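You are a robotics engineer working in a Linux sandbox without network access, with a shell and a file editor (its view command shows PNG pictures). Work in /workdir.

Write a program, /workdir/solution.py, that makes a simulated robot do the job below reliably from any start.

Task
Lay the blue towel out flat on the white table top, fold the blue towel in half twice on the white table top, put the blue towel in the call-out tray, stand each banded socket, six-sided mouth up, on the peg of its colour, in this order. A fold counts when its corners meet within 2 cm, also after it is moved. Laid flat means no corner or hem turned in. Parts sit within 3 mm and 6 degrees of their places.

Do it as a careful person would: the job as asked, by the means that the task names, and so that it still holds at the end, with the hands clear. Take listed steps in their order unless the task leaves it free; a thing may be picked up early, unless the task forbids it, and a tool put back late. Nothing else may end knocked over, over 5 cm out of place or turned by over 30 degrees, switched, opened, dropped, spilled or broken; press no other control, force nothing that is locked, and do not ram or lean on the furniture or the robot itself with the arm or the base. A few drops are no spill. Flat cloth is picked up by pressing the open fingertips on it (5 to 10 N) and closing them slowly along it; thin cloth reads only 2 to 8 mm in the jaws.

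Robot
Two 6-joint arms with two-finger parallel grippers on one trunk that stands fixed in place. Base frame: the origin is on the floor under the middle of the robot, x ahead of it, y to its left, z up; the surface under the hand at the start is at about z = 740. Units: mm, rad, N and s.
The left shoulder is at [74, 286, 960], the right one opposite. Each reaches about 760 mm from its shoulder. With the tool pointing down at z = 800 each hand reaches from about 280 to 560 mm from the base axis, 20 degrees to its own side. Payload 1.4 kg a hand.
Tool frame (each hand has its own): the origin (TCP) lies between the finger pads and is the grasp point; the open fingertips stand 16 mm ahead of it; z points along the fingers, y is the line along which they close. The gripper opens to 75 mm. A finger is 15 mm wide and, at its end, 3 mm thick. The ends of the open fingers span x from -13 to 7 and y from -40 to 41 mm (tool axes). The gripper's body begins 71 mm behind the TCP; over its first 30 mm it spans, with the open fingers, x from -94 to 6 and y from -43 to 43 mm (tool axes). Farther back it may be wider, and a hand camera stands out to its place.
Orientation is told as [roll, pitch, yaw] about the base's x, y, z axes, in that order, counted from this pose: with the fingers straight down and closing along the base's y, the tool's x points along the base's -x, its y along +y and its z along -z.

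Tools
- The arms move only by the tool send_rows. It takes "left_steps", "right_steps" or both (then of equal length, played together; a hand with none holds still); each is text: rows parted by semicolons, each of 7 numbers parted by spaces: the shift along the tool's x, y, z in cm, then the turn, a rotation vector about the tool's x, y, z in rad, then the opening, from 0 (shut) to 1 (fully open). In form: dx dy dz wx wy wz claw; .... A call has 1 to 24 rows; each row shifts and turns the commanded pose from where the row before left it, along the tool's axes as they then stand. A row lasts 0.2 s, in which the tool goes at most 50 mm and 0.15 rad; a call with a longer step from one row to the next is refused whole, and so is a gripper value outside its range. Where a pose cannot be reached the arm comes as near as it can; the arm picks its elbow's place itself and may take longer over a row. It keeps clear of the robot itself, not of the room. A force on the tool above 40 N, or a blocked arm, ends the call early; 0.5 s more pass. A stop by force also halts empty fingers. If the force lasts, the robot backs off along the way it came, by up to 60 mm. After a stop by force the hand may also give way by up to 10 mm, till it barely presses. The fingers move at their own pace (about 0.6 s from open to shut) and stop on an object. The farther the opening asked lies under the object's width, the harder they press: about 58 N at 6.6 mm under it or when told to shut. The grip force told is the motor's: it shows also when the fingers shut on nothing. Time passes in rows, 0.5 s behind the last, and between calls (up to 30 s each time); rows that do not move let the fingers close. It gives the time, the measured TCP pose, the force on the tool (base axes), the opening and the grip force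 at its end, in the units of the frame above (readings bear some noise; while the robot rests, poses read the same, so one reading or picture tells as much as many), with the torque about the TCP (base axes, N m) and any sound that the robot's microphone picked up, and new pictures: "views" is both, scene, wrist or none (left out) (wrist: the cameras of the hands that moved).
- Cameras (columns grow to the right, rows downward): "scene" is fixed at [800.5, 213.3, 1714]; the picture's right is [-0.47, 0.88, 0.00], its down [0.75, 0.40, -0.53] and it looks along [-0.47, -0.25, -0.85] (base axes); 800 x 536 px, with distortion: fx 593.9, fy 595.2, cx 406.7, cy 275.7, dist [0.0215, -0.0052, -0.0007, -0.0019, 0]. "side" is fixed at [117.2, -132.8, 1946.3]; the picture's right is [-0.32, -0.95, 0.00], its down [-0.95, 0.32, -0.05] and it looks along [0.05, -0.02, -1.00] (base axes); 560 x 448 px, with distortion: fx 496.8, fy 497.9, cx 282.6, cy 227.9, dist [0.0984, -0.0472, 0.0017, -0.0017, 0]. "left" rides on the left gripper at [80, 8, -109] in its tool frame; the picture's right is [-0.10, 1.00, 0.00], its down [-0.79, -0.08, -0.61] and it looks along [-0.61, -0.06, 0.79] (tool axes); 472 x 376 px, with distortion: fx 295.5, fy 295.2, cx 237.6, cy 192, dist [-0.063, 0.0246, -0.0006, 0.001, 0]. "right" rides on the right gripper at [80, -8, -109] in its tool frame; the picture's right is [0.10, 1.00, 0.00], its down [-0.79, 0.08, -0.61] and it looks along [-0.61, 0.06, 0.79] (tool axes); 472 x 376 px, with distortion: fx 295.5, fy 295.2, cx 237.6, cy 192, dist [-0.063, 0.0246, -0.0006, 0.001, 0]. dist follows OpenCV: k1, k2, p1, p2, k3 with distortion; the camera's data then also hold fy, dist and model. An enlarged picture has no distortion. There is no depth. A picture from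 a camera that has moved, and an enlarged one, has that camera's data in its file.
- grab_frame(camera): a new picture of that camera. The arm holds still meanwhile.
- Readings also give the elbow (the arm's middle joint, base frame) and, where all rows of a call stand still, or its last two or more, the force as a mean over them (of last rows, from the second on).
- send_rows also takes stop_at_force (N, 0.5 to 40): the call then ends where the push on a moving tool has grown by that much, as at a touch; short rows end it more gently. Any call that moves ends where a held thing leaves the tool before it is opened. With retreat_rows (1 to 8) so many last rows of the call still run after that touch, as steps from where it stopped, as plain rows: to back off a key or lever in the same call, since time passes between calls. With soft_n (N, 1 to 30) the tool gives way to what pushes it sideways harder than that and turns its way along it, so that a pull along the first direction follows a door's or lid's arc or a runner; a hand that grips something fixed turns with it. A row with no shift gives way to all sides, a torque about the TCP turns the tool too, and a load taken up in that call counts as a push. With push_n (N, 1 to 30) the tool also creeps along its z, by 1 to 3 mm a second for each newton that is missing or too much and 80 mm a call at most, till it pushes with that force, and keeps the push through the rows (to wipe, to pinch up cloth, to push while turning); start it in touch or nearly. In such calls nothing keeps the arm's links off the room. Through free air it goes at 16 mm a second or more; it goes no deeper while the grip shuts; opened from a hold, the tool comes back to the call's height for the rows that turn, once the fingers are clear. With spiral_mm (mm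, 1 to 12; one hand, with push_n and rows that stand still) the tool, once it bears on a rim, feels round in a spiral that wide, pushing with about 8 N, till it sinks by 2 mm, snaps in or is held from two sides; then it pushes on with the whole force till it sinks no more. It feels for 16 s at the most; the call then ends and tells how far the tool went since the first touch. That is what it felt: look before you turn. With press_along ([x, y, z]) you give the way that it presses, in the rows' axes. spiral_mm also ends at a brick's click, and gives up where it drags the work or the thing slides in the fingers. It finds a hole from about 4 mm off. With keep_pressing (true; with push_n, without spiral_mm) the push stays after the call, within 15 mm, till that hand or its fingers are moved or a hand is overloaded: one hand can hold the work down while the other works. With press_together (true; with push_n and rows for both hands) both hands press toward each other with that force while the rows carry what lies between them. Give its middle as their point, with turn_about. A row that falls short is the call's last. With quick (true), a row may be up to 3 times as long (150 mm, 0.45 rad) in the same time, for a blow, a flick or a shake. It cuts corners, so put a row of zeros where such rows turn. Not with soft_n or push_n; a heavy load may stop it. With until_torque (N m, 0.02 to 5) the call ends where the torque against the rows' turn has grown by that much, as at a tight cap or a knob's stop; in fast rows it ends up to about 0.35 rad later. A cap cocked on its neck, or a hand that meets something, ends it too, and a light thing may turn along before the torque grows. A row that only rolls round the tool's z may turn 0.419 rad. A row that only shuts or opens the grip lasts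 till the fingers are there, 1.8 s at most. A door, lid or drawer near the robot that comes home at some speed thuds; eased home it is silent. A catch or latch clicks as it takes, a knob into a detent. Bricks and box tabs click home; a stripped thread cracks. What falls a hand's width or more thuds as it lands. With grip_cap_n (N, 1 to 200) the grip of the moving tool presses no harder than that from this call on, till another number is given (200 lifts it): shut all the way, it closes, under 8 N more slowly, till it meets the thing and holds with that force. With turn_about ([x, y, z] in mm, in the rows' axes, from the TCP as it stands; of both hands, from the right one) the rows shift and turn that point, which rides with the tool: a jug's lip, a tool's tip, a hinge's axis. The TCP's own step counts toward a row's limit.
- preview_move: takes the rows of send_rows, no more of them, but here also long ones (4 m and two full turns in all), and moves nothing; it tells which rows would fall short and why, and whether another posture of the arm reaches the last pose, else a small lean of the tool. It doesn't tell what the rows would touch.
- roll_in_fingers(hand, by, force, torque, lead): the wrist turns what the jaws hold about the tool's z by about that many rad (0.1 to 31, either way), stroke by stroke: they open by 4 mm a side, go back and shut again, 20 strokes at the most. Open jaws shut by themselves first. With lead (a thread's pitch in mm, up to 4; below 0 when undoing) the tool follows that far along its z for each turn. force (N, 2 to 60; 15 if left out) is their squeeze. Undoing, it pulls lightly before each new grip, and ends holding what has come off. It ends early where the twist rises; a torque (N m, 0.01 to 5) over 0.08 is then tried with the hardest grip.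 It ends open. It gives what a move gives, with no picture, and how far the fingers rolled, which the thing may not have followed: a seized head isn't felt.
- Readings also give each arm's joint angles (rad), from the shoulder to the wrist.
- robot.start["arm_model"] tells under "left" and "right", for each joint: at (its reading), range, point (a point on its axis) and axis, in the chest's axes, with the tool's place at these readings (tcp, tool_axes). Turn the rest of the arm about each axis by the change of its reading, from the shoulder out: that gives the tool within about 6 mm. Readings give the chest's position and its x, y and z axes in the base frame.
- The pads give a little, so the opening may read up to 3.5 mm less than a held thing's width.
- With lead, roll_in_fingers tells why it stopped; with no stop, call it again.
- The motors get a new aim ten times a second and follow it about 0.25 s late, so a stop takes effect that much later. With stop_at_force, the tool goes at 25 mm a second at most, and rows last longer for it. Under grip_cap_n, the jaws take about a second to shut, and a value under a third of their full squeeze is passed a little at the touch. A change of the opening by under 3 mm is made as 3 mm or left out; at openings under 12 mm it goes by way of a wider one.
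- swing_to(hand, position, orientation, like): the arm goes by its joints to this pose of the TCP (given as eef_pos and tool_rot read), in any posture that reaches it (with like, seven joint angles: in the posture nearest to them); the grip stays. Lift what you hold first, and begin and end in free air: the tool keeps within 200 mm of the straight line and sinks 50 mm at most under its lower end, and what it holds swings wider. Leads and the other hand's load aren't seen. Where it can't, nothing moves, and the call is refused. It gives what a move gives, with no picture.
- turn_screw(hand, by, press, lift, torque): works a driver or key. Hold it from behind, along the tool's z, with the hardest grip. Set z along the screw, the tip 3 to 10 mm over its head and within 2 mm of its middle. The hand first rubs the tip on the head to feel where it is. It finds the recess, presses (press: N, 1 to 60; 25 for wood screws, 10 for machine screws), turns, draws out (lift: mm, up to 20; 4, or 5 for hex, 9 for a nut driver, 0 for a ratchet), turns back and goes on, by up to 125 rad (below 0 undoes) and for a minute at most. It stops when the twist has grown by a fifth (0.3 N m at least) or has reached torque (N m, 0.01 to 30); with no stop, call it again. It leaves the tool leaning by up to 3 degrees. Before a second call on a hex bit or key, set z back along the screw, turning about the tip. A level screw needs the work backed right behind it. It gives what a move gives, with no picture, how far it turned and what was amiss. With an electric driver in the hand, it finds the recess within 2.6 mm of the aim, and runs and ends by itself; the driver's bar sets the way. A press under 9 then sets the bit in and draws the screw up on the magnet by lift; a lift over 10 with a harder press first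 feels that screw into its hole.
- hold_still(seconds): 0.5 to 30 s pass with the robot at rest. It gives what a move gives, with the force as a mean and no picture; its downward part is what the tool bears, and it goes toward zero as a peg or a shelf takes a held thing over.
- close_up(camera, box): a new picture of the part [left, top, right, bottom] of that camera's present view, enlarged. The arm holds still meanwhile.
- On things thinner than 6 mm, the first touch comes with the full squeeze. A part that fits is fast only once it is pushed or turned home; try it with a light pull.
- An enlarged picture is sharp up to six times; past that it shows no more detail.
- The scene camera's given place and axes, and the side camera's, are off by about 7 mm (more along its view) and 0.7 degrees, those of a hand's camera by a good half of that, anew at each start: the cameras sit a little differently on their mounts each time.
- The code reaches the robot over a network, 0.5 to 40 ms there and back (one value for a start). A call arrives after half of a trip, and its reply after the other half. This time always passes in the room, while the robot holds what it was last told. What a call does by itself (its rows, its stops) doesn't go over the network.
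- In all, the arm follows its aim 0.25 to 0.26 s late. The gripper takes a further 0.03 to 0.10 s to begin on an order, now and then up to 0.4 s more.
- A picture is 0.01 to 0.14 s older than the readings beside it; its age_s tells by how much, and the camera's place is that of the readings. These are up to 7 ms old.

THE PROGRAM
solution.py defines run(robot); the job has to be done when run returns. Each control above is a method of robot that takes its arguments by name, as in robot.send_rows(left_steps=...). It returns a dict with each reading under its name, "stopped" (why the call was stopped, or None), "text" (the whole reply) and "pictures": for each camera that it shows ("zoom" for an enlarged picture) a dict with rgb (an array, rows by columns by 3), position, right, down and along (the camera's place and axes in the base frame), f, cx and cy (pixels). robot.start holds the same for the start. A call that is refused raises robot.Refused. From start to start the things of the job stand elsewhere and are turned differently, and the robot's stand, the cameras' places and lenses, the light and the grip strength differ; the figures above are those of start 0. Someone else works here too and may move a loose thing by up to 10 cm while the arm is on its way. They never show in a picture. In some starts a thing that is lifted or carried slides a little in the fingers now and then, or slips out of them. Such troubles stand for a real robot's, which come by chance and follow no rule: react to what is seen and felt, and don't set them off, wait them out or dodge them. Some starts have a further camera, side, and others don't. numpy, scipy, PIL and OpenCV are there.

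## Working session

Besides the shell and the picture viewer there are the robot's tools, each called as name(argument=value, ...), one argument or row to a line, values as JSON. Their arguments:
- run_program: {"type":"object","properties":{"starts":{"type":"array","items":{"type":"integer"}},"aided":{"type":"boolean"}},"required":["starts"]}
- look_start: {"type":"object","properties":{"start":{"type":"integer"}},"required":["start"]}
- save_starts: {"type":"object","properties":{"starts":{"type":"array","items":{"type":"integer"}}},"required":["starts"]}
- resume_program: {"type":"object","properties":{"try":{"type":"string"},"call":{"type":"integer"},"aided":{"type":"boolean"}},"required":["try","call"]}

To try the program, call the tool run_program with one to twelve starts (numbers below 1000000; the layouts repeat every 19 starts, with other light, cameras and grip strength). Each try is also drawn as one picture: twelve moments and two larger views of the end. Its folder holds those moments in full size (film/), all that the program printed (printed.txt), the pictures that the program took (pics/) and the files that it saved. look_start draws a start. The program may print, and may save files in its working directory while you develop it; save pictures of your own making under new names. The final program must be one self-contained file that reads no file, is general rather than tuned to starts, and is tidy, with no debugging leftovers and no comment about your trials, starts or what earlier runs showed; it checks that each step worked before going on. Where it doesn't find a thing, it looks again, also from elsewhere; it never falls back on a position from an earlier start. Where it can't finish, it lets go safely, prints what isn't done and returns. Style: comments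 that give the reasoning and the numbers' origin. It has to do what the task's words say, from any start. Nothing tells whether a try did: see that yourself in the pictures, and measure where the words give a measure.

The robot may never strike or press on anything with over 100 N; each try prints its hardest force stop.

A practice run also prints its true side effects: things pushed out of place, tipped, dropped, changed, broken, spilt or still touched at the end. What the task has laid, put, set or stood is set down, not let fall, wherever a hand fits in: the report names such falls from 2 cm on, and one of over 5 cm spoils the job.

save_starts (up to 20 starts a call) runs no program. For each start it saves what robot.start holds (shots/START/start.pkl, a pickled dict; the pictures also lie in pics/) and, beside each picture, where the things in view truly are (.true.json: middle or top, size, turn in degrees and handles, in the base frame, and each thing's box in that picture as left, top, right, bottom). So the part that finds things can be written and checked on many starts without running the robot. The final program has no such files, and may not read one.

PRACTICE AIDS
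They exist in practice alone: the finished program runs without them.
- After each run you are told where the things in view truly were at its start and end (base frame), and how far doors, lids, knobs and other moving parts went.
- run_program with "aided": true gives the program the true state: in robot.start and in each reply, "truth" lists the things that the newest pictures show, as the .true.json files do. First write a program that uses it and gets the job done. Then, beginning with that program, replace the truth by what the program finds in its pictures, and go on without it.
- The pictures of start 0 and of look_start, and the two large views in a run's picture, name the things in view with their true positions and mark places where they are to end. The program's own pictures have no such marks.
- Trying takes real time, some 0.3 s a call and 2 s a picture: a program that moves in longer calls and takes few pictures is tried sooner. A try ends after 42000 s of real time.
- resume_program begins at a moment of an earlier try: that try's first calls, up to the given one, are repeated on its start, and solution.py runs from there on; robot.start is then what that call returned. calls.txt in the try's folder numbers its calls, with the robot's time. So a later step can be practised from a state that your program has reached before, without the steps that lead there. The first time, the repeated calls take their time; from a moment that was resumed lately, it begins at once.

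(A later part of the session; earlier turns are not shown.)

run_program(
  starts=[40,41,42,43,45,47,48,49,50,53,54,56],
  aided=true,
)

```text
start 40: the program ran to its end; ended at 2697 s after 1236 calls; force stops 0; side effects: none; picture: runs/126_start40/film.png
truly, at the start (base frame, mm): blue towel middle [380.0, 92.0, 767.0], its own corners [[462.0, 195.0, 753.0], [400.0, 82.0, 741.0], [299.0, -4.0, 742.0], [324.0, 102.0, 741.0]], 16% lying open; white table top top [500.0, -170.0, 740.0], turned 90.0 degrees; call-out tray top [479.0, 380.0, 744.0], turned -90.0 degrees; red banded socket middle [196.0, 151.0, 755.0], turned 7.0 degrees; blue banded socket middle [246.0, 448.0, 755.0], turned 126.0 degrees; green banded socket middle [198.0, 424.0, 755.0], turned -66.0 degrees; yellow banded socket middle [247.0, 384.0, 755.0], turned -179.0 degrees; purple banded socket middle [266.0, 524.0, 755.0], turned -11.0 degrees; orange banded socket middle [204.0, 477.0, 755.0], turned -163.0 degrees; white banded socket middle [264.0, 282.0, 755.0], turned -129.0 degrees; black banded socket middle [192.0, 309.0, 755.0], turned 75.0 degrees; pink banded socket middle [246.0, 113.0, 755.0], turned -145.0 degrees; call-out tray middle [445.0, 380.0, 754.0], turned -90.0 degrees; guide plate middle [276.0, 725.0, 748.0], turned -90.0 degrees
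truly, at the end (base frame, mm): blue towel middle [333.0, -211.0, 743.0], its own corners [[210.0, -411.0, 744.0], [440.0, -443.0, 741.0], [493.0, -9.0, 742.0], [272.0, 9.0, 743.0]], 82% lying open; white table top top [500.0, -170.0, 740.0], turned 90.0 degrees; call-out tray top [479.0, 380.0, 744.0], turned -90.0 degrees; red banded socket middle [196.0, 151.0, 755.0], turned 7.0 degrees; blue banded socket middle [246.0, 448.0, 755.0], turned 126.0 degrees; green banded socket middle [198.0, 424.0, 755.0], turned -66.0 degrees; yellow banded socket middle [247.0, 384.0, 755.0], turned -179.0 degrees; purple banded socket middle [266.0, 524.0, 755.0], turned -11.0 degrees; orange banded socket middle [204.0, 477.0, 755.0], turned -163.0 degrees; white banded socket middle [264.0, 282.0, 755.0], turned -129.0 degrees; black banded socket middle [192.0, 309.0, 755.0], turned 75.0 degrees; pink banded socket middle [246.0, 113.0, 755.0], turned -145.0 degrees
NO SIDE False
RES end t2697 cpu 108 wall 5434

start 41: the program ran to its end; ended at 1764 s after 941 calls; force stops 1, the hardest at 43 N; side effects: none; picture: runs/126_start41/film.png
truly, at the start (base frame, mm): blue towel middle [349.0, -270.0, 767.0], its own corners [[464.0, -217.0, 744.0], [346.0, -264.0, 741.0], [215.0, -301.0, 746.0], [365.0, -208.0, 744.0]], 19% lying open; white table top top [304.0, -474.0, 740.0], turned 45.0 degrees; call-out tray top [678.0, -70.0, 744.0], turned -135.0 degrees; red banded socket middle [345.0, 3.0, 755.0], turned -80.0 degrees; blue banded socket middle [443.0, -1.0, 755.0], turned 161.0 degrees; green banded socket middle [470.0, 32.0, 755.0], turned 156.0 degrees; yellow banded socket middle [523.0, 68.0, 755.0], turned 75.0 degrees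; purple banded socket middle [385.0, 51.0, 755.0], turned 124.0 degrees; orange banded socket middle [580.0, 205.0, 755.0], turned -145.0 degrees; white banded socket middle [621.0, 240.0, 755.0], turned -111.0 degrees; black banded socket middle [549.0, 114.0, 755.0], turned -153.0 degrees; pink banded socket middle [533.0, 174.0, 755.0], turned -161.0 degrees
truly, at the end (base frame, mm): blue towel middle [691.0, -73.0, 749.0], its own corners [[661.0, -199.0, 745.0], [669.0, -196.0, 751.0], [656.0, -186.0, 745.0], [660.0, -192.0, 745.0]], 27% lying open; white table top top [304.0, -474.0, 740.0], turned 45.0 degrees; call-out tray top [678.0, -71.0, 744.0], turned -135.0 degrees; red banded socket middle [690.0, 116.0, 773.0], turned -74.0 degrees; blue banded socket middle [665.0, 91.0, 773.0], turned 147.0 degrees; green banded socket middle [640.0, 66.0, 773.0], turned 142.0 degrees; yellow banded socket middle [616.0, 41.0, 773.0], turned 51.0 degrees; purple banded socket middle [591.0, 16.0, 773.0], turned 109.0 degrees; orange banded socket middle [566.0, -9.0, 773.0], turned 176.0 degrees; white banded socket middle [540.0, -34.0, 773.0], turned 144.0 degrees; black banded socket middle [516.0, -59.0, 773.0], turned 130.0 degrees; pink banded socket middle [491.0, -83.0, 773.0], turned -128.0 degrees; folded orange t-shirt middle [-190.0, -785.0, 769.0], turned -134.0 degrees; folded orange t-shirt middle [-174.0, -793.0, 749.0], turned -136.0 degrees
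RES end t1761 cpu 183 wall 3646

start 42: the program ran to its end; ended at 2781 s after 1303 calls; force stops 0; side effects: none; picture: runs/126_start42/film.png
truly, at the start (base frame, mm): blue towel middle [380.0, 97.0, 768.0], its own corners [[454.0, 202.0, 741.0], [396.0, 142.0, 741.0], [325.0, -29.0, 741.0], [334.0, 147.0, 741.0]], 18% lying open; white table top top [500.0, -170.0, 740.0], turned 90.0 degrees; call-out tray top [479.0, 380.0, 744.0], turned -90.0 degrees; red banded socket middle [276.0, 334.0, 755.0], turned 119.0 degrees; blue banded socket middle [195.0, 447.0, 755.0], turned -139.0 degrees; green banded socket middle [250.0, 545.0, 755.0], turned 67.0 degrees; yellow banded socket middle [189.0, 522.0, 755.0], turned -25.0 degrees; purple banded socket middle [280.0, 279.0, 755.0], turned -138.0 degrees; orange banded socket middle [253.0, 83.0, 755.0], turned 83.0 degrees; white banded socket middle [270.0, 443.0, 755.0], turned 101.0 degrees; black banded socket middle [212.0, 318.0, 755.0], turned -84.0 degrees; pink banded socket middle [200.0, 257.0, 755.0], turned -56.0 degrees; call-out tray middle [445.0, 380.0, 754.0], turned -90.0 degrees
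truly, at the end (base frame, mm): blue towel middle [401.0, -145.0, 756.0], its own corners [[375.0, -65.0, 741.0], [278.0, 8.0, 741.0], [508.0, -265.0, 741.0], [488.0, -226.0, 743.0]], 26% lying open; white table top top [500.0, -170.0, 740.0], turned 90.0 degrees; call-out tray top [479.0, 380.0, 744.0], turned -90.0 degrees; red banded socket middle [276.0, 334.0, 755.0], turned 119.0 degrees; blue banded socket middle [195.0, 447.0, 755.0], turned -139.0 degrees; green banded socket middle [250.0, 545.0, 755.0], turned 67.0 degrees; yellow banded socket middle [189.0, 522.0, 755.0], turned -25.0 degrees; purple banded socket middle [280.0, 279.0, 755.0], turned -138.0 degrees; orange banded socket middle [253.0, 83.0, 755.0], turned 83.0 degrees; white banded socket middle [270.0, 443.0, 755.0], turned 101.0 degrees; black banded socket middle [212.0, 318.0, 755.0], turned -84.0 degrees; pink banded socket middle [200.0, 257.0, 755.0], turned -56.0 degrees
NO SIDE False
RES end t2781 cpu 166 wall 5179

start 43: the program ran to its end; ended at 1476 s after 784 calls; force stops 0; side effects: none; picture: runs/126_start43/film.png
truly, at the start (base frame, mm): blue towel middle [336.0, -342.0, 767.0], its own corners [[467.0, -307.0, 747.0], [353.0, -331.0, 741.0], [210.0, -359.0, 741.0], [279.0, -274.0, 741.0]], 17% lying open; white table top top [304.0, -544.0, 740.0], turned 45.0 degrees; call-out tray top [678.0, -141.0, 744.0], turned -135.0 degrees; red banded socket middle [553.0, 62.0, 755.0], turned -154.0 degrees; blue banded socket middle [471.0, -11.0, 755.0], turned -113.0 degrees; green banded socket middle [590.0, 155.0, 755.0], turned 116.0 degrees; yellow banded socket middle [518.0, 34.0, 755.0], turned -24.0 degrees; purple banded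 socket middle [450.0, 35.0, 755.0], turned 6.0 degrees; orange banded socket middle [547.0, 113.0, 755.0], turned 176.0 degrees; white banded socket middle [410.0, -40.0, 755.0], turned 108.0 degrees; black banded socket middle [384.0, -80.0, 755.0], turned -65.0 degrees; pink banded socket middle [602.0, 74.0, 755.0], turned -143.0 degrees
truly, at the end (base frame, mm): blue towel middle [690.0, -143.0, 748.0], its own corners [[667.0, -264.0, 746.0], [669.0, -264.0, 747.0], [654.0, -265.0, 748.0], [658.0, -265.0, 749.0]], 26% lying open; white table top top [304.0, -544.0, 740.0], turned 45.0 degrees; call-out tray top [680.0, -143.0, 744.0], turned -136.0 degrees; red banded socket middle [694.0, 44.0, 773.0], turned -167.0 degrees; blue banded socket middle [669.0, 20.0, 773.0], turned -118.0 degrees; green banded socket middle [643.0, -5.0, 773.0], turned 95.0 degrees; yellow banded socket middle [618.0, -29.0, 773.0], turned -17.0 degrees; purple banded socket middle [593.0, -54.0, 773.0], turned 6.0 degrees; orange banded socket middle [568.0, -79.0, 773.0], turned -158.0 degrees; white banded socket middle [542.0, -104.0, 773.0], turned 102.0 degrees; black banded socket middle [518.0, -128.0, 773.0], turned -79.0 degrees; pink banded socket middle [493.0, -153.0, 773.0], turned -142.0 degrees; folded orange t-shirt middle [-190.0, -855.0, 769.0], turned -134.0 degrees; folded orange t-shirt middle [-174.0, -864.0, 749.0], turned -136.0 degrees
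RES end t1474 cpu 160 wall 2772

start 45: the program ran to its end; ended at 2029 s after 1028 calls; force stops 0; side effects: none; picture: runs/126_start45/film.png
truly, at the start (base frame, mm): blue towel middle [397.0, -260.0, 768.0], its own corners [[517.0, -193.0, 741.0], [432.0, -250.0, 741.0], [251.0, -316.0, 741.0], [350.0, -186.0, 741.0]], 20% lying open; white table top top [304.0, -474.0, 740.0], turned 45.0 degrees; call-out tray top [678.0, -70.0, 744.0], turned -135.0 degrees; red banded socket middle [430.0, 8.0, 755.0], turned -157.0 degrees; blue banded socket middle [424.0, -40.0, 755.0], turned -175.0 degrees; green banded socket middle [297.0, -60.0, 755.0], turned 97.0 degrees; yellow banded socket middle [515.0, 65.0, 755.0], turned 95.0 degrees; purple banded socket middle [566.0, 163.0, 755.0], turned -68.0 degrees; orange banded socket middle [576.0, 218.0, 755.0], turned 37.0 degrees; white banded socket middle [487.0, 116.0, 755.0], turned -174.0 degrees; black banded socket middle [262.0, -85.0, 755.0], turned -33.0 degrees; pink banded socket middle [656.0, 210.0, 755.0], turned -67.0 degrees
truly, at the end (base frame, mm): blue towel middle [673.0, -78.0, 748.0], its own corners [[643.0, -196.0, 747.0], [641.0, -192.0, 745.0], [649.0, -204.0, 751.0], [648.0, -203.0, 749.0]], 27% lying open; white table top top [304.0, -474.0, 740.0], turned 45.0 degrees; call-out tray top [678.0, -70.0, 744.0], turned -135.0 degrees; red banded socket middle [690.0, 117.0, 773.0], turned -162.0 degrees; blue banded socket middle [666.0, 92.0, 773.0], turned 158.0 degrees; green banded socket middle [641.0, 67.0, 773.0], turned 110.0 degrees; yellow banded socket middle [616.0, 43.0, 773.0], turned 72.0 degrees; purple banded socket middle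 [591.0, 18.0, 773.0], turned -109.0 degrees; orange banded socket middle [566.0, -7.0, 773.0], turned -23.0 degrees; white banded socket middle [541.0, -32.0, 773.0], turned -169.0 degrees; black banded socket middle [516.0, -57.0, 773.0], turned -61.0 degrees; pink banded socket middle [491.0, -81.0, 773.0], turned -39.0 degrees; folded orange t-shirt middle [-190.0, -785.0, 769.0], turned -134.0 degrees; folded orange t-shirt middle [-174.0, -793.0, 749.0], turned -136.0 degrees
RES end t2026 cpu 175 wall 3972

start 47: the program ran to its end; ended at 2700 s after 1266 calls; force stops 0; side effects: none; picture: runs/126_start47/film.png
truly, at the start (base frame, mm): blue towel middle [375.0, -292.0, 770.0], its own corners [[497.0, -221.0, 746.0], [415.0, -276.0, 741.0], [281.0, -332.0, 741.0], [333.0, -221.0, 741.0]], 18% lying open; white table top top [304.0, -474.0, 740.0], turned 45.0 degrees; call-out tray top [678.0, -70.0, 744.0], turned -135.0 degrees; red banded socket middle [432.0, 4.0, 755.0], turned 54.0 degrees; blue banded socket middle [461.0, 91.0, 755.0], turned 104.0 degrees; green banded socket middle [539.0, 146.0, 755.0], turned 156.0 degrees; yellow banded socket middle [312.0, -94.0, 755.0], turned 121.0 degrees; purple banded socket middle [425.0, 56.0, 755.0], turned -127.0 degrees; orange banded socket middle [572.0, 200.0, 755.0], turned -135.0 degrees; white banded socket middle [496.0, 60.0, 755.0], turned -154.0 degrees; black banded socket middle [359.0, -9.0, 755.0], turned 46.0 degrees; pink banded socket middle [478.0, 146.0, 755.0], turned -133.0 degrees
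truly, at the end (base frame, mm): blue towel middle [322.0, -402.0, 743.0], its own corners [[424.0, -643.0, 741.0], [169.0, -591.0, 750.0], [203.0, -168.0, 744.0], [483.0, -223.0, 754.0]], 94% lying open; white table top top [304.0, -474.0, 740.0], turned 45.0 degrees; call-out tray top [678.0, -70.0, 744.0], turned -135.0 degrees; red banded socket middle [432.0, 4.0, 755.0], turned 54.0 degrees; blue banded socket middle [461.0, 91.0, 755.0], turned 104.0 degrees; green banded socket middle [539.0, 146.0, 755.0], turned 156.0 degrees; yellow banded socket middle [312.0, -94.0, 755.0], turned 121.0 degrees; purple banded socket middle [425.0, 56.0, 755.0], turned -127.0 degrees; orange banded socket middle [572.0, 200.0, 755.0], turned -135.0 degrees; white banded socket middle [496.0, 60.0, 755.0], turned -154.0 degrees; black banded socket middle [359.0, -9.0, 755.0], turned 46.0 degrees; pink banded socket middle [478.0, 146.0, 755.0], turned -133.0 degrees; folded orange t-shirt middle [-190.0, -785.0, 769.0], turned -134.0 degrees; folded orange t-shirt middle [-174.0, -793.0, 749.0], turned -136.0 degrees
NO SIDE False
RES end t2700 cpu 143 wall 5505

start 48: the program ran to its end; ended at 2711 s after 1331 calls; force stops 0; side effects: none; picture: runs/126_start48/film.png
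truly, at the start (base frame, mm): blue towel middle [350.0, -297.0, 763.0], its own corners [[487.0, -258.0, 741.0], [370.0, -281.0, 741.0], [206.0, -329.0, 741.0], [296.0, -232.0, 741.0]], 19% lying open; white table top top [304.0, -474.0, 740.0], turned 45.0 degrees; call-out tray top [678.0, -70.0, 744.0], turned -135.0 degrees; red banded socket middle [410.0, -4.0, 755.0], turned -98.0 degrees; blue banded socket middle [365.0, -23.0, 755.0], turned -93.0 degrees; green banded socket middle [517.0, 54.0, 755.0], turned -172.0 degrees; yellow banded socket middle [438.0, 93.0, 755.0], turned 110.0 degrees; purple banded socket middle [545.0, 158.0, 755.0], turned 43.0 degrees; orange banded socket middle [607.0, 224.0, 755.0], turned -133.0 degrees; white banded socket middle [325.0, -64.0, 755.0], turned -97.0 degrees; black banded socket middle [715.0, 189.0, 755.0], turned -86.0 degrees; pink banded socket middle [628.0, 180.0, 755.0], turned -93.0 degrees
truly, at the end (base frame, mm): blue towel middle [362.0, -338.0, 749.0], its own corners [[228.0, -122.0, 752.0], [391.0, -195.0, 751.0], [495.0, -531.0, 752.0], [370.0, -453.0, 742.0]], 40% lying open; white table top top [304.0, -474.0, 740.0], turned 45.0 degrees; call-out tray top [678.0, -70.0, 744.0], turned -135.0 degrees; red banded socket middle [410.0, -4.0, 755.0], turned -98.0 degrees; blue banded socket middle [365.0, -23.0, 755.0], turned -93.0 degrees; green banded socket middle [517.0, 54.0, 755.0], turned -172.0 degrees; yellow banded socket middle [438.0, 93.0, 755.0], turned 110.0 degrees; purple banded socket middle [545.0, 158.0, 755.0], turned 43.0 degrees; orange banded socket middle [607.0, 224.0, 755.0], turned -133.0 degrees; white banded socket middle [325.0, -64.0, 755.0], turned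 -97.0 degrees; black banded socket middle [715.0, 189.0, 755.0], turned -86.0 degrees; pink banded socket middle [628.0, 180.0, 755.0], turned -93.0 degrees; folded orange t-shirt middle [-190.0, -785.0, 769.0], turned -134.0 degrees; folded orange t-shirt middle [-174.0, -793.0, 749.0], turned -136.0 degrees
NO SIDE False
RES end t2711 cpu 119 wall 5012

start 49: the program ran to its end; ended at 1935 s after 950 calls; force stops 0; side effects: none; picture: runs/126_start49/film.png
truly, at the start (base frame, mm): blue towel middle [380.0, 81.0, 762.0], its own corners [[442.0, 212.0, 750.0], [391.0, 98.0, 741.0], [326.0, -54.0, 742.0], [319.0, 144.0, 741.0]], 26% lying open; white table top top [500.0, -170.0, 740.0], turned 90.0 degrees; call-out tray top [479.0, 380.0, 744.0], turned -90.0 degrees; red banded socket middle [186.0, 226.0, 755.0], turned 98.0 degrees; blue banded socket middle [188.0, 301.0, 755.0], turned -37.0 degrees; green banded socket middle [267.0, 415.0, 755.0], turned -116.0 degrees; yellow banded socket middle [253.0, 507.0, 755.0], turned -16.0 degrees; purple banded socket middle [233.0, 207.0, 755.0], turned -58.0 degrees; orange banded socket middle [184.0, 567.0, 755.0], turned -99.0 degrees; white banded socket middle [208.0, 497.0, 755.0], turned -42.0 degrees; black banded socket middle [271.0, 333.0, 755.0], turned -57.0 degrees; pink banded socket middle [261.0, 458.0, 755.0], turned -102.0 degrees; call-out tray middle [445.0, 380.0, 754.0], turned -90.0 degrees; guide plate middle [276.0, 725.0, 748.0], turned -90.0 degrees
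truly, at the end (base frame, mm): blue towel middle [467.0, 366.0, 748.0], its own corners [[529.0, 257.0, 756.0], [529.0, 259.0, 754.0], [522.0, 254.0, 750.0], [516.0, 255.0, 745.0]], 26% lying open; white table top top [500.0, -170.0, 740.0], turned 90.0 degrees; call-out tray top [479.0, 380.0, 744.0], turned -90.0 degrees; red banded socket middle [355.0, 521.0, 773.0], turned -170.0 degrees; blue banded socket middle [355.0, 485.0, 773.0], turned 37.0 degrees; green banded socket middle [355.0, 450.0, 773.0], turned -119.0 degrees; yellow banded socket middle [355.0, 415.0, 773.0], turned -7.0 degrees; purple banded socket middle [355.0, 380.0, 773.0], turned 28.0 degrees; orange banded socket middle [355.0, 345.0, 773.0], turned -105.0 degrees; white banded socket middle [355.0, 310.0, 773.0], turned 19.0 degrees; black banded socket middle [355.0, 274.0, 773.0], turned 15.0 degrees; pink banded socket middle [355.0, 240.0, 773.0], turned 87.0 degrees
RES end t1932 cpu 179 wall 3832

start 50: the program ran to its end; ended at 2733 s after 1271 calls; force stops 0; side effects: none; picture: runs/126_start50/film.png
truly, at the start (base frame, mm): blue towel middle [446.0, -1.0, 765.0], its own corners [[441.0, 145.0, 741.0], [458.0, 29.0, 741.0], [435.0, -140.0, 743.0], [379.0, 11.0, 741.0]], 20% lying open; white table top top [500.0, -170.0, 740.0], turned 90.0 degrees; call-out tray top [479.0, 380.0, 744.0], turned -90.0 degrees; red banded socket middle [198.0, 245.0, 755.0], turned -116.0 degrees; blue banded socket middle [268.0, 368.0, 755.0], turned 98.0 degrees; green banded socket middle [259.0, 501.0, 755.0], turned -94.0 degrees; yellow banded socket middle [227.0, 342.0, 755.0], turned -7.0 degrees; purple banded socket middle [256.0,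 294.0, 755.0], turned -161.0 degrees; orange banded socket middle [275.0, 412.0, 755.0], turned 100.0 degrees; white banded socket middle [226.0, 136.0, 755.0], turned -1.0 degrees; black banded socket middle [210.0, 528.0, 755.0], turned 87.0 degrees; pink banded socket middle [220.0, 445.0, 755.0], turned -68.0 degrees; call-out tray middle [445.0, 380.0, 754.0], turned -90.0 degrees
truly, at the end (base frame, mm): blue towel middle [408.0, -171.0, 751.0], its own corners [[461.0, -350.0, 748.0], [539.0, -315.0, 775.0], [249.0, -74.0, 750.0], [330.0, 19.0, 757.0]], 39% lying open; white table top top [500.0, -170.0, 740.0], turned 90.0 degrees; call-out tray top [479.0, 380.0, 744.0], turned -90.0 degrees; red banded socket middle [198.0, 245.0, 755.0], turned -116.0 degrees; blue banded socket middle [268.0, 368.0, 755.0], turned 98.0 degrees; green banded socket middle [259.0, 501.0, 755.0], turned -94.0 degrees; yellow banded socket middle [227.0, 342.0, 755.0], turned -7.0 degrees; purple banded socket middle [256.0, 294.0, 755.0], turned -161.0 degrees; orange banded socket middle [275.0, 412.0, 755.0], turned 100.0 degrees; white banded socket middle [226.0, 136.0, 755.0], turned -1.0 degrees; black banded socket middle [210.0, 528.0, 755.0], turned 87.0 degrees; pink banded socket middle [220.0, 445.0, 755.0], turned -68.0 degrees
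RES end t2733 cpu 202 wall 6141

start 53: the program ran to its end; ended at 907 s after 492 calls; force stops 0; side effects: none; picture: runs/126_start53/film.png
truly, at the start (base frame, mm): blue towel middle [383.0, 101.0, 765.0], its own corners [[455.0, 214.0, 743.0], [404.0, 139.0, 741.0], [330.0, -45.0, 742.0], [309.0, 132.0, 741.0]], 21% lying open; white table top top [500.0, -170.0, 740.0], turned 90.0 degrees; call-out tray top [479.0, 380.0, 744.0], turned -90.0 degrees; red banded socket middle [272.0, 468.0, 755.0], turned -108.0 degrees; blue banded socket middle [237.0, 223.0, 755.0], turned 94.0 degrees; green banded socket middle [232.0, 360.0, 755.0], turned -119.0 degrees; yellow banded socket middle [271.0, 330.0, 755.0], turned 13.0 degrees; purple banded socket middle [200.0, 59.0, 755.0], turned 52.0 degrees; orange banded socket middle [213.0, 506.0, 755.0], turned -102.0 degrees; white banded socket middle [231.0, 300.0, 755.0], turned 97.0 degrees; black banded socket middle [272.0, 516.0, 755.0], turned -73.0 degrees; pink banded socket middle [204.0, 450.0, 755.0], turned -109.0 degrees; call-out tray middle [445.0, 380.0, 754.0], turned -90.0 degrees
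truly, at the end (base frame, mm): blue towel middle [466.0, 360.0, 747.0], its own corners [[530.0, 251.0, 750.0], [526.0, 252.0, 748.0], [530.0, 253.0, 747.0], [527.0, 254.0, 745.0]], 27% lying open; white table top top [500.0, -170.0, 740.0], turned 90.0 degrees; call-out tray top [479.0, 380.0, 744.0], turned -90.0 degrees; red banded socket middle [355.0, 521.0, 773.0], turned -118.0 degrees; blue banded socket middle [355.0, 486.0, 773.0], turned 158.0 degrees; green banded socket middle [355.0, 450.0, 773.0], turned -95.0 degrees; yellow banded socket middle [355.0, 415.0, 773.0], turned 168.0 degrees; purple banded socket middle [355.0, 380.0, 773.0], turned 99.0 degrees; orange banded socket middle [355.0, 345.0, 773.0], turned -94.0 degrees; white banded socket middle [355.0, 310.0, 773.0], turned 133.0 degrees; black banded socket middle [355.0, 274.0, 773.0], turned -11.0 degrees; pink banded socket middle [355.0, 239.0, 773.0], turned -37.0 degrees
RES end t903 cpu 170 wall 1611

start 54: the program ran to its end; ended at 884 s after 472 calls; force stops 0; side effects: none; picture: runs/126_start54/film.png
truly, at the start (base frame, mm): blue towel middle [371.0, -236.0, 763.0], its own corners [[439.0, -109.0, 742.0], [396.0, -199.0, 741.0], [322.0, -364.0, 741.0], [271.0, -204.0, 741.0]], 21% lying open; white table top top [500.0, -470.0, 740.0], turned 90.0 degrees; call-out tray top [479.0, 80.0, 744.0], turned -90.0 degrees; red banded socket middle [372.0, -124.0, 755.0], turned 99.0 degrees; blue banded socket middle [275.0, -54.0, 755.0], turned 153.0 degrees; green banded socket middle [198.0, 134.0, 755.0], turned -51.0 degrees; yellow banded socket middle [234.0, 84.0, 755.0], turned 157.0 degrees; purple banded socket middle [194.0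, 37.0, 755.0], turned -97.0 degrees; orange banded socket middle [192.0, 187.0, 755.0], turned -102.0 degrees; white banded socket middle [213.0, -64.0, 755.0], turned 73.0 degrees; black banded socket middle [197.0, 243.0, 755.0], turned -12.0 degrees; pink banded socket middle [276.0, 186.0, 755.0], turned -179.0 degrees; call-out tray middle [445.0, 80.0, 754.0], turned -90.0 degrees
truly, at the end (base frame, mm): blue towel middle [485.0, 80.0, 748.0], its own corners [[557.0, -24.0, 752.0], [554.0, -24.0, 750.0], [553.0, -20.0, 747.0], [553.0, -21.0, 745.0]], 26% lying open; white table top top [500.0, -470.0, 740.0], turned 90.0 degrees; call-out tray top [479.0, 80.0, 744.0], turned -90.0 degrees; red banded socket middle [355.0, 221.0, 773.0], turned -157.0 degrees; blue banded socket middle [355.0, 186.0, 773.0], turned -127.0 degrees; green banded socket middle [355.0, 150.0, 773.0], turned -10.0 degrees; yellow banded socket middle [355.0, 115.0, 773.0], turned -105.0 degrees; purple banded socket middle [355.0, 80.0, 773.0], turned -11.0 degrees; orange banded socket middle [355.0, 44.0, 773.0], turned -40.0 degrees; white banded socket middle [356.0, 10.0, 773.0], turned 122.0 degrees; black banded socket middle [355.0, -26.0, 773.0], turned 50.0 degrees; pink banded socket middle [356.0, -61.0, 773.0], turned 172.0 degrees
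RES end t880 cpu 132 wall 1581

start 56: the program ran to its end; ended at 1041 s after 584 calls; force stops 0; side effects: none; picture: runs/126_start56/film.png
truly, at the start (base frame, mm): blue towel middle [402.0, 44.0, 766.0], its own corners [[470.0, 172.0, 748.0], [417.0, 75.0, 742.0], [349.0, -57.0, 741.0], [312.0, 34.0, 742.0]], 17% lying open; white table top top [500.0, -170.0, 740.0], turned 90.0 degrees; call-out tray top [479.0, 380.0, 744.0], turned -90.0 degrees; red banded socket middle [213.0, 310.0, 755.0], turned -66.0 degrees; blue banded socket middle [194.0, 202.0, 755.0], turned 137.0 degrees; green banded socket middle [208.0, 358.0, 755.0], turned 32.0 degrees; yellow banded socket middle [263.0, 506.0, 755.0], turned -116.0 degrees; purple banded socket middle [242.0, 582.0, 755.0], turned 47.0 degrees; orange banded socket middle [277.0, 432.0, 755.0], turned -107.0 degrees; white banded socket middle [254.0, 385.0, 755.0], turned -157.0 degrees; black banded socket middle [270.0, 276.0, 755.0], turned -53.0 degrees; pink banded socket middle [215.0, 156.0, 755.0], turned 176.0 degrees; call-out tray middle [445.0, 380.0, 754.0], turned -90.0 degrees; guide plate middle [276.0, 725.0, 748.0], turned -90.0 degrees; rocker arm middle [254.0, 803.0, 745.0], turned -90.0 degrees
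truly, at the end (base frame, mm): blue towel middle [470.0, 357.0, 747.0], its own corners [[529.0, 248.0, 746.0], [527.0, 251.0, 745.0], [532.0, 247.0, 751.0], [531.0, 248.0, 748.0]], 26% lying open; white table top top [500.0, -170.0, 740.0], turned 90.0 degrees; call-out tray top [478.0, 380.0, 744.0], turned -90.0 degrees; red banded socket middle [353.0, 520.0, 773.0], turned 1.0 degrees; blue banded socket middle [353.0, 485.0, 773.0], turned -155.0 degrees; green banded socket middle [353.0, 450.0, 773.0], turned 8.0 degrees; yellow banded socket middle [354.0, 415.0, 773.0], turned -105.0 degrees; purple banded socket middle [354.0, 380.0, 773.0], turned 49.0 degrees; orange banded socket middle [354.0, 344.0, 773.0], turned -43.0 degrees; white banded socket middle [354.0, 309.0, 773.0], turned -143.0 degrees; black banded socket middle [354.0, 274.0, 773.0], turned 26.0 degrees; pink banded socket middle [354.0, 239.0, 773.0], turned -76.0 degrees
RES end t1038 cpu 207 wall 1896
```

```bash
cd /workdir/dev; python3 lay4.py 126 2>&1 | cut -c1-220 | head -120
```

```text
40: -18 Ao40 Ao45 oX45 Ao58 i90(gF 1,66,60,4 1,5,5,6) o49 oX49 Ao65 i84 o66 i89(gF 0,61,63,24 2,1,2,2) o67 i84 o67 i90(gF -2,1,-1,2 1,1,112,2) o67 i85 o67 i88(gF -1,61,64,27 5,1,2,2) Ao47 Ao55 o57 i91(BF -1,1,2,3 4,1,105
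41: -20 Ao51 Ao68 i82 oX83 oX83 oX83 AoX33 oX33 Ao23 AoX40 Ao71 i92(gF 13,6,3,24 4,4,4,4) w93(gT 2,6,3,28 5,4,4,2) o61 i99(BF 6,7,1,0 2,3,4,4) S1 S2 S2 S2 S3
42: -20 oX20 oX20 oX20 oX20 oX20 oX20 oX20 oX20 oX20 oX20 oX20 oX20 oX20 Ao57 i91(BF -6,5,12,50 9,1,15,5) w91(BF -7,5,12,50 10,1,16,6) o48 i86(gF 4,17,32,67 1,1,17,7) o42 Ao34 Ao61 oX61 oX61 oX61 AoX25 Ao27 oX28 oX28 oX2
43: -16 Ao69 i93(BT 10,6,3,7 7,3,3,3) o69 o67 oX67 oX67 Ao67 i96(gF -1,28,2,1 2,4,2,1) w96(gF -1,28,2,1 2,4,2,0) i90(gF -3,33,0,34 2,2,1,3) w90(gF -2,33,0,34 2,1,1,3) i94(gT 10,29,-1,7 6,3,3,2) o69 i87(BF 18,58,-1,10 4,6
45: -19 AoX38 Ao66 oX64 o68 i91(gF 4,2,0,45 3,5,1,3) w91(gF 0,4,1,40 3,3,1,3) i91(gF 1,5,2,39 0,4,2,3) w92(gF 1,4,3,38 2,2,2,3) i87(gF 12,5,1,66 0,4,2,19) o53 Ao35 Ao55 oX55 oX55 o40 Ao68 i94(BT 8,35,3,0 2,6,15,5) o61 i1
47: -19 Ao72 i30 Ao60 o64 i98(gT 0,4,8,10 7,4,6,23) o67 o56 o58 o56 o54 o55 AoX40 oX40 AoX48 oX49 Ao64 i100(gT -1,-2,5,1 2,0,4,11) o73 o77 o69 o76 o69 o68 o69 o70 o67 o69 AoX35 Ao35 AoX33 Ao54 i57 o39 Ao64 o72
48: -21 Ao64 i89(BF 8,7,-6,52 3,3,4,5) w93(BF -3,4,-6,36 4,3,4,3) w93(BF -4,4,-5,34 4,4,5,3) i93(BT -5,7,-7,34 4,6,5,3) o63 i101(gF -6,2,-7,1 0,4,4,4) S1 -53 AoX27 AoX35 AoX42 AoX50 Ao70 i100(gT -2,4,3,5 0,4,5,0) o69 o64
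49: -24 Ao34 Ao68 i100(BT -9,9,-3,2 2,7,3,2) o71 o70 o70 o63 o63 o63 o64 o63 o64 o63 Ao58 i99(BT 2,5,-1,2 8,2,5,6) o75 i97(gF -7,26,-2,-1 2,2,0,0) w97(gF -7,26,-2,-1 2,2,1,1) i98(gF 4,3,0,11 1,2,1,3) w98(gF 4,2,1,11 1,2,
50: -18 AoX32 AoX34 AoX30 Ao63 i101(gT -1,0,1,0 0,1,3,2) o76 o76 o76 o76 o76 o70 o68 o48 o29 AoX31 AoX38 Ao53 Ao64 i100(BT -4,1,5,-1 2,2,8,2) o69 i100(gF -1,2,-1,0 0,3,3,3) S1 S2 -28 AoX36 Ao67 i99(gF 3,7,-3,2 1,4,5,8) p
53: -20 Ao70 i99(BT -3,12,2,0 1,2,5,2) o69 i101(gF -3,1,0,0 1,2,2,1) S1 S2 S3
54: -20 Ao67 i100(gF -2,1,1,3 0,1,3,28) o69 o70 i101(gF -4,0,-3,0 0,1,3,3) S1 S2 S3
56: -16 AoX24 Ao62 i96(gF -5,28,-1,1 2,1,4,1) w100(gF -2,3,2,4 1,6,3,2) S1 S2 S2 S3
```

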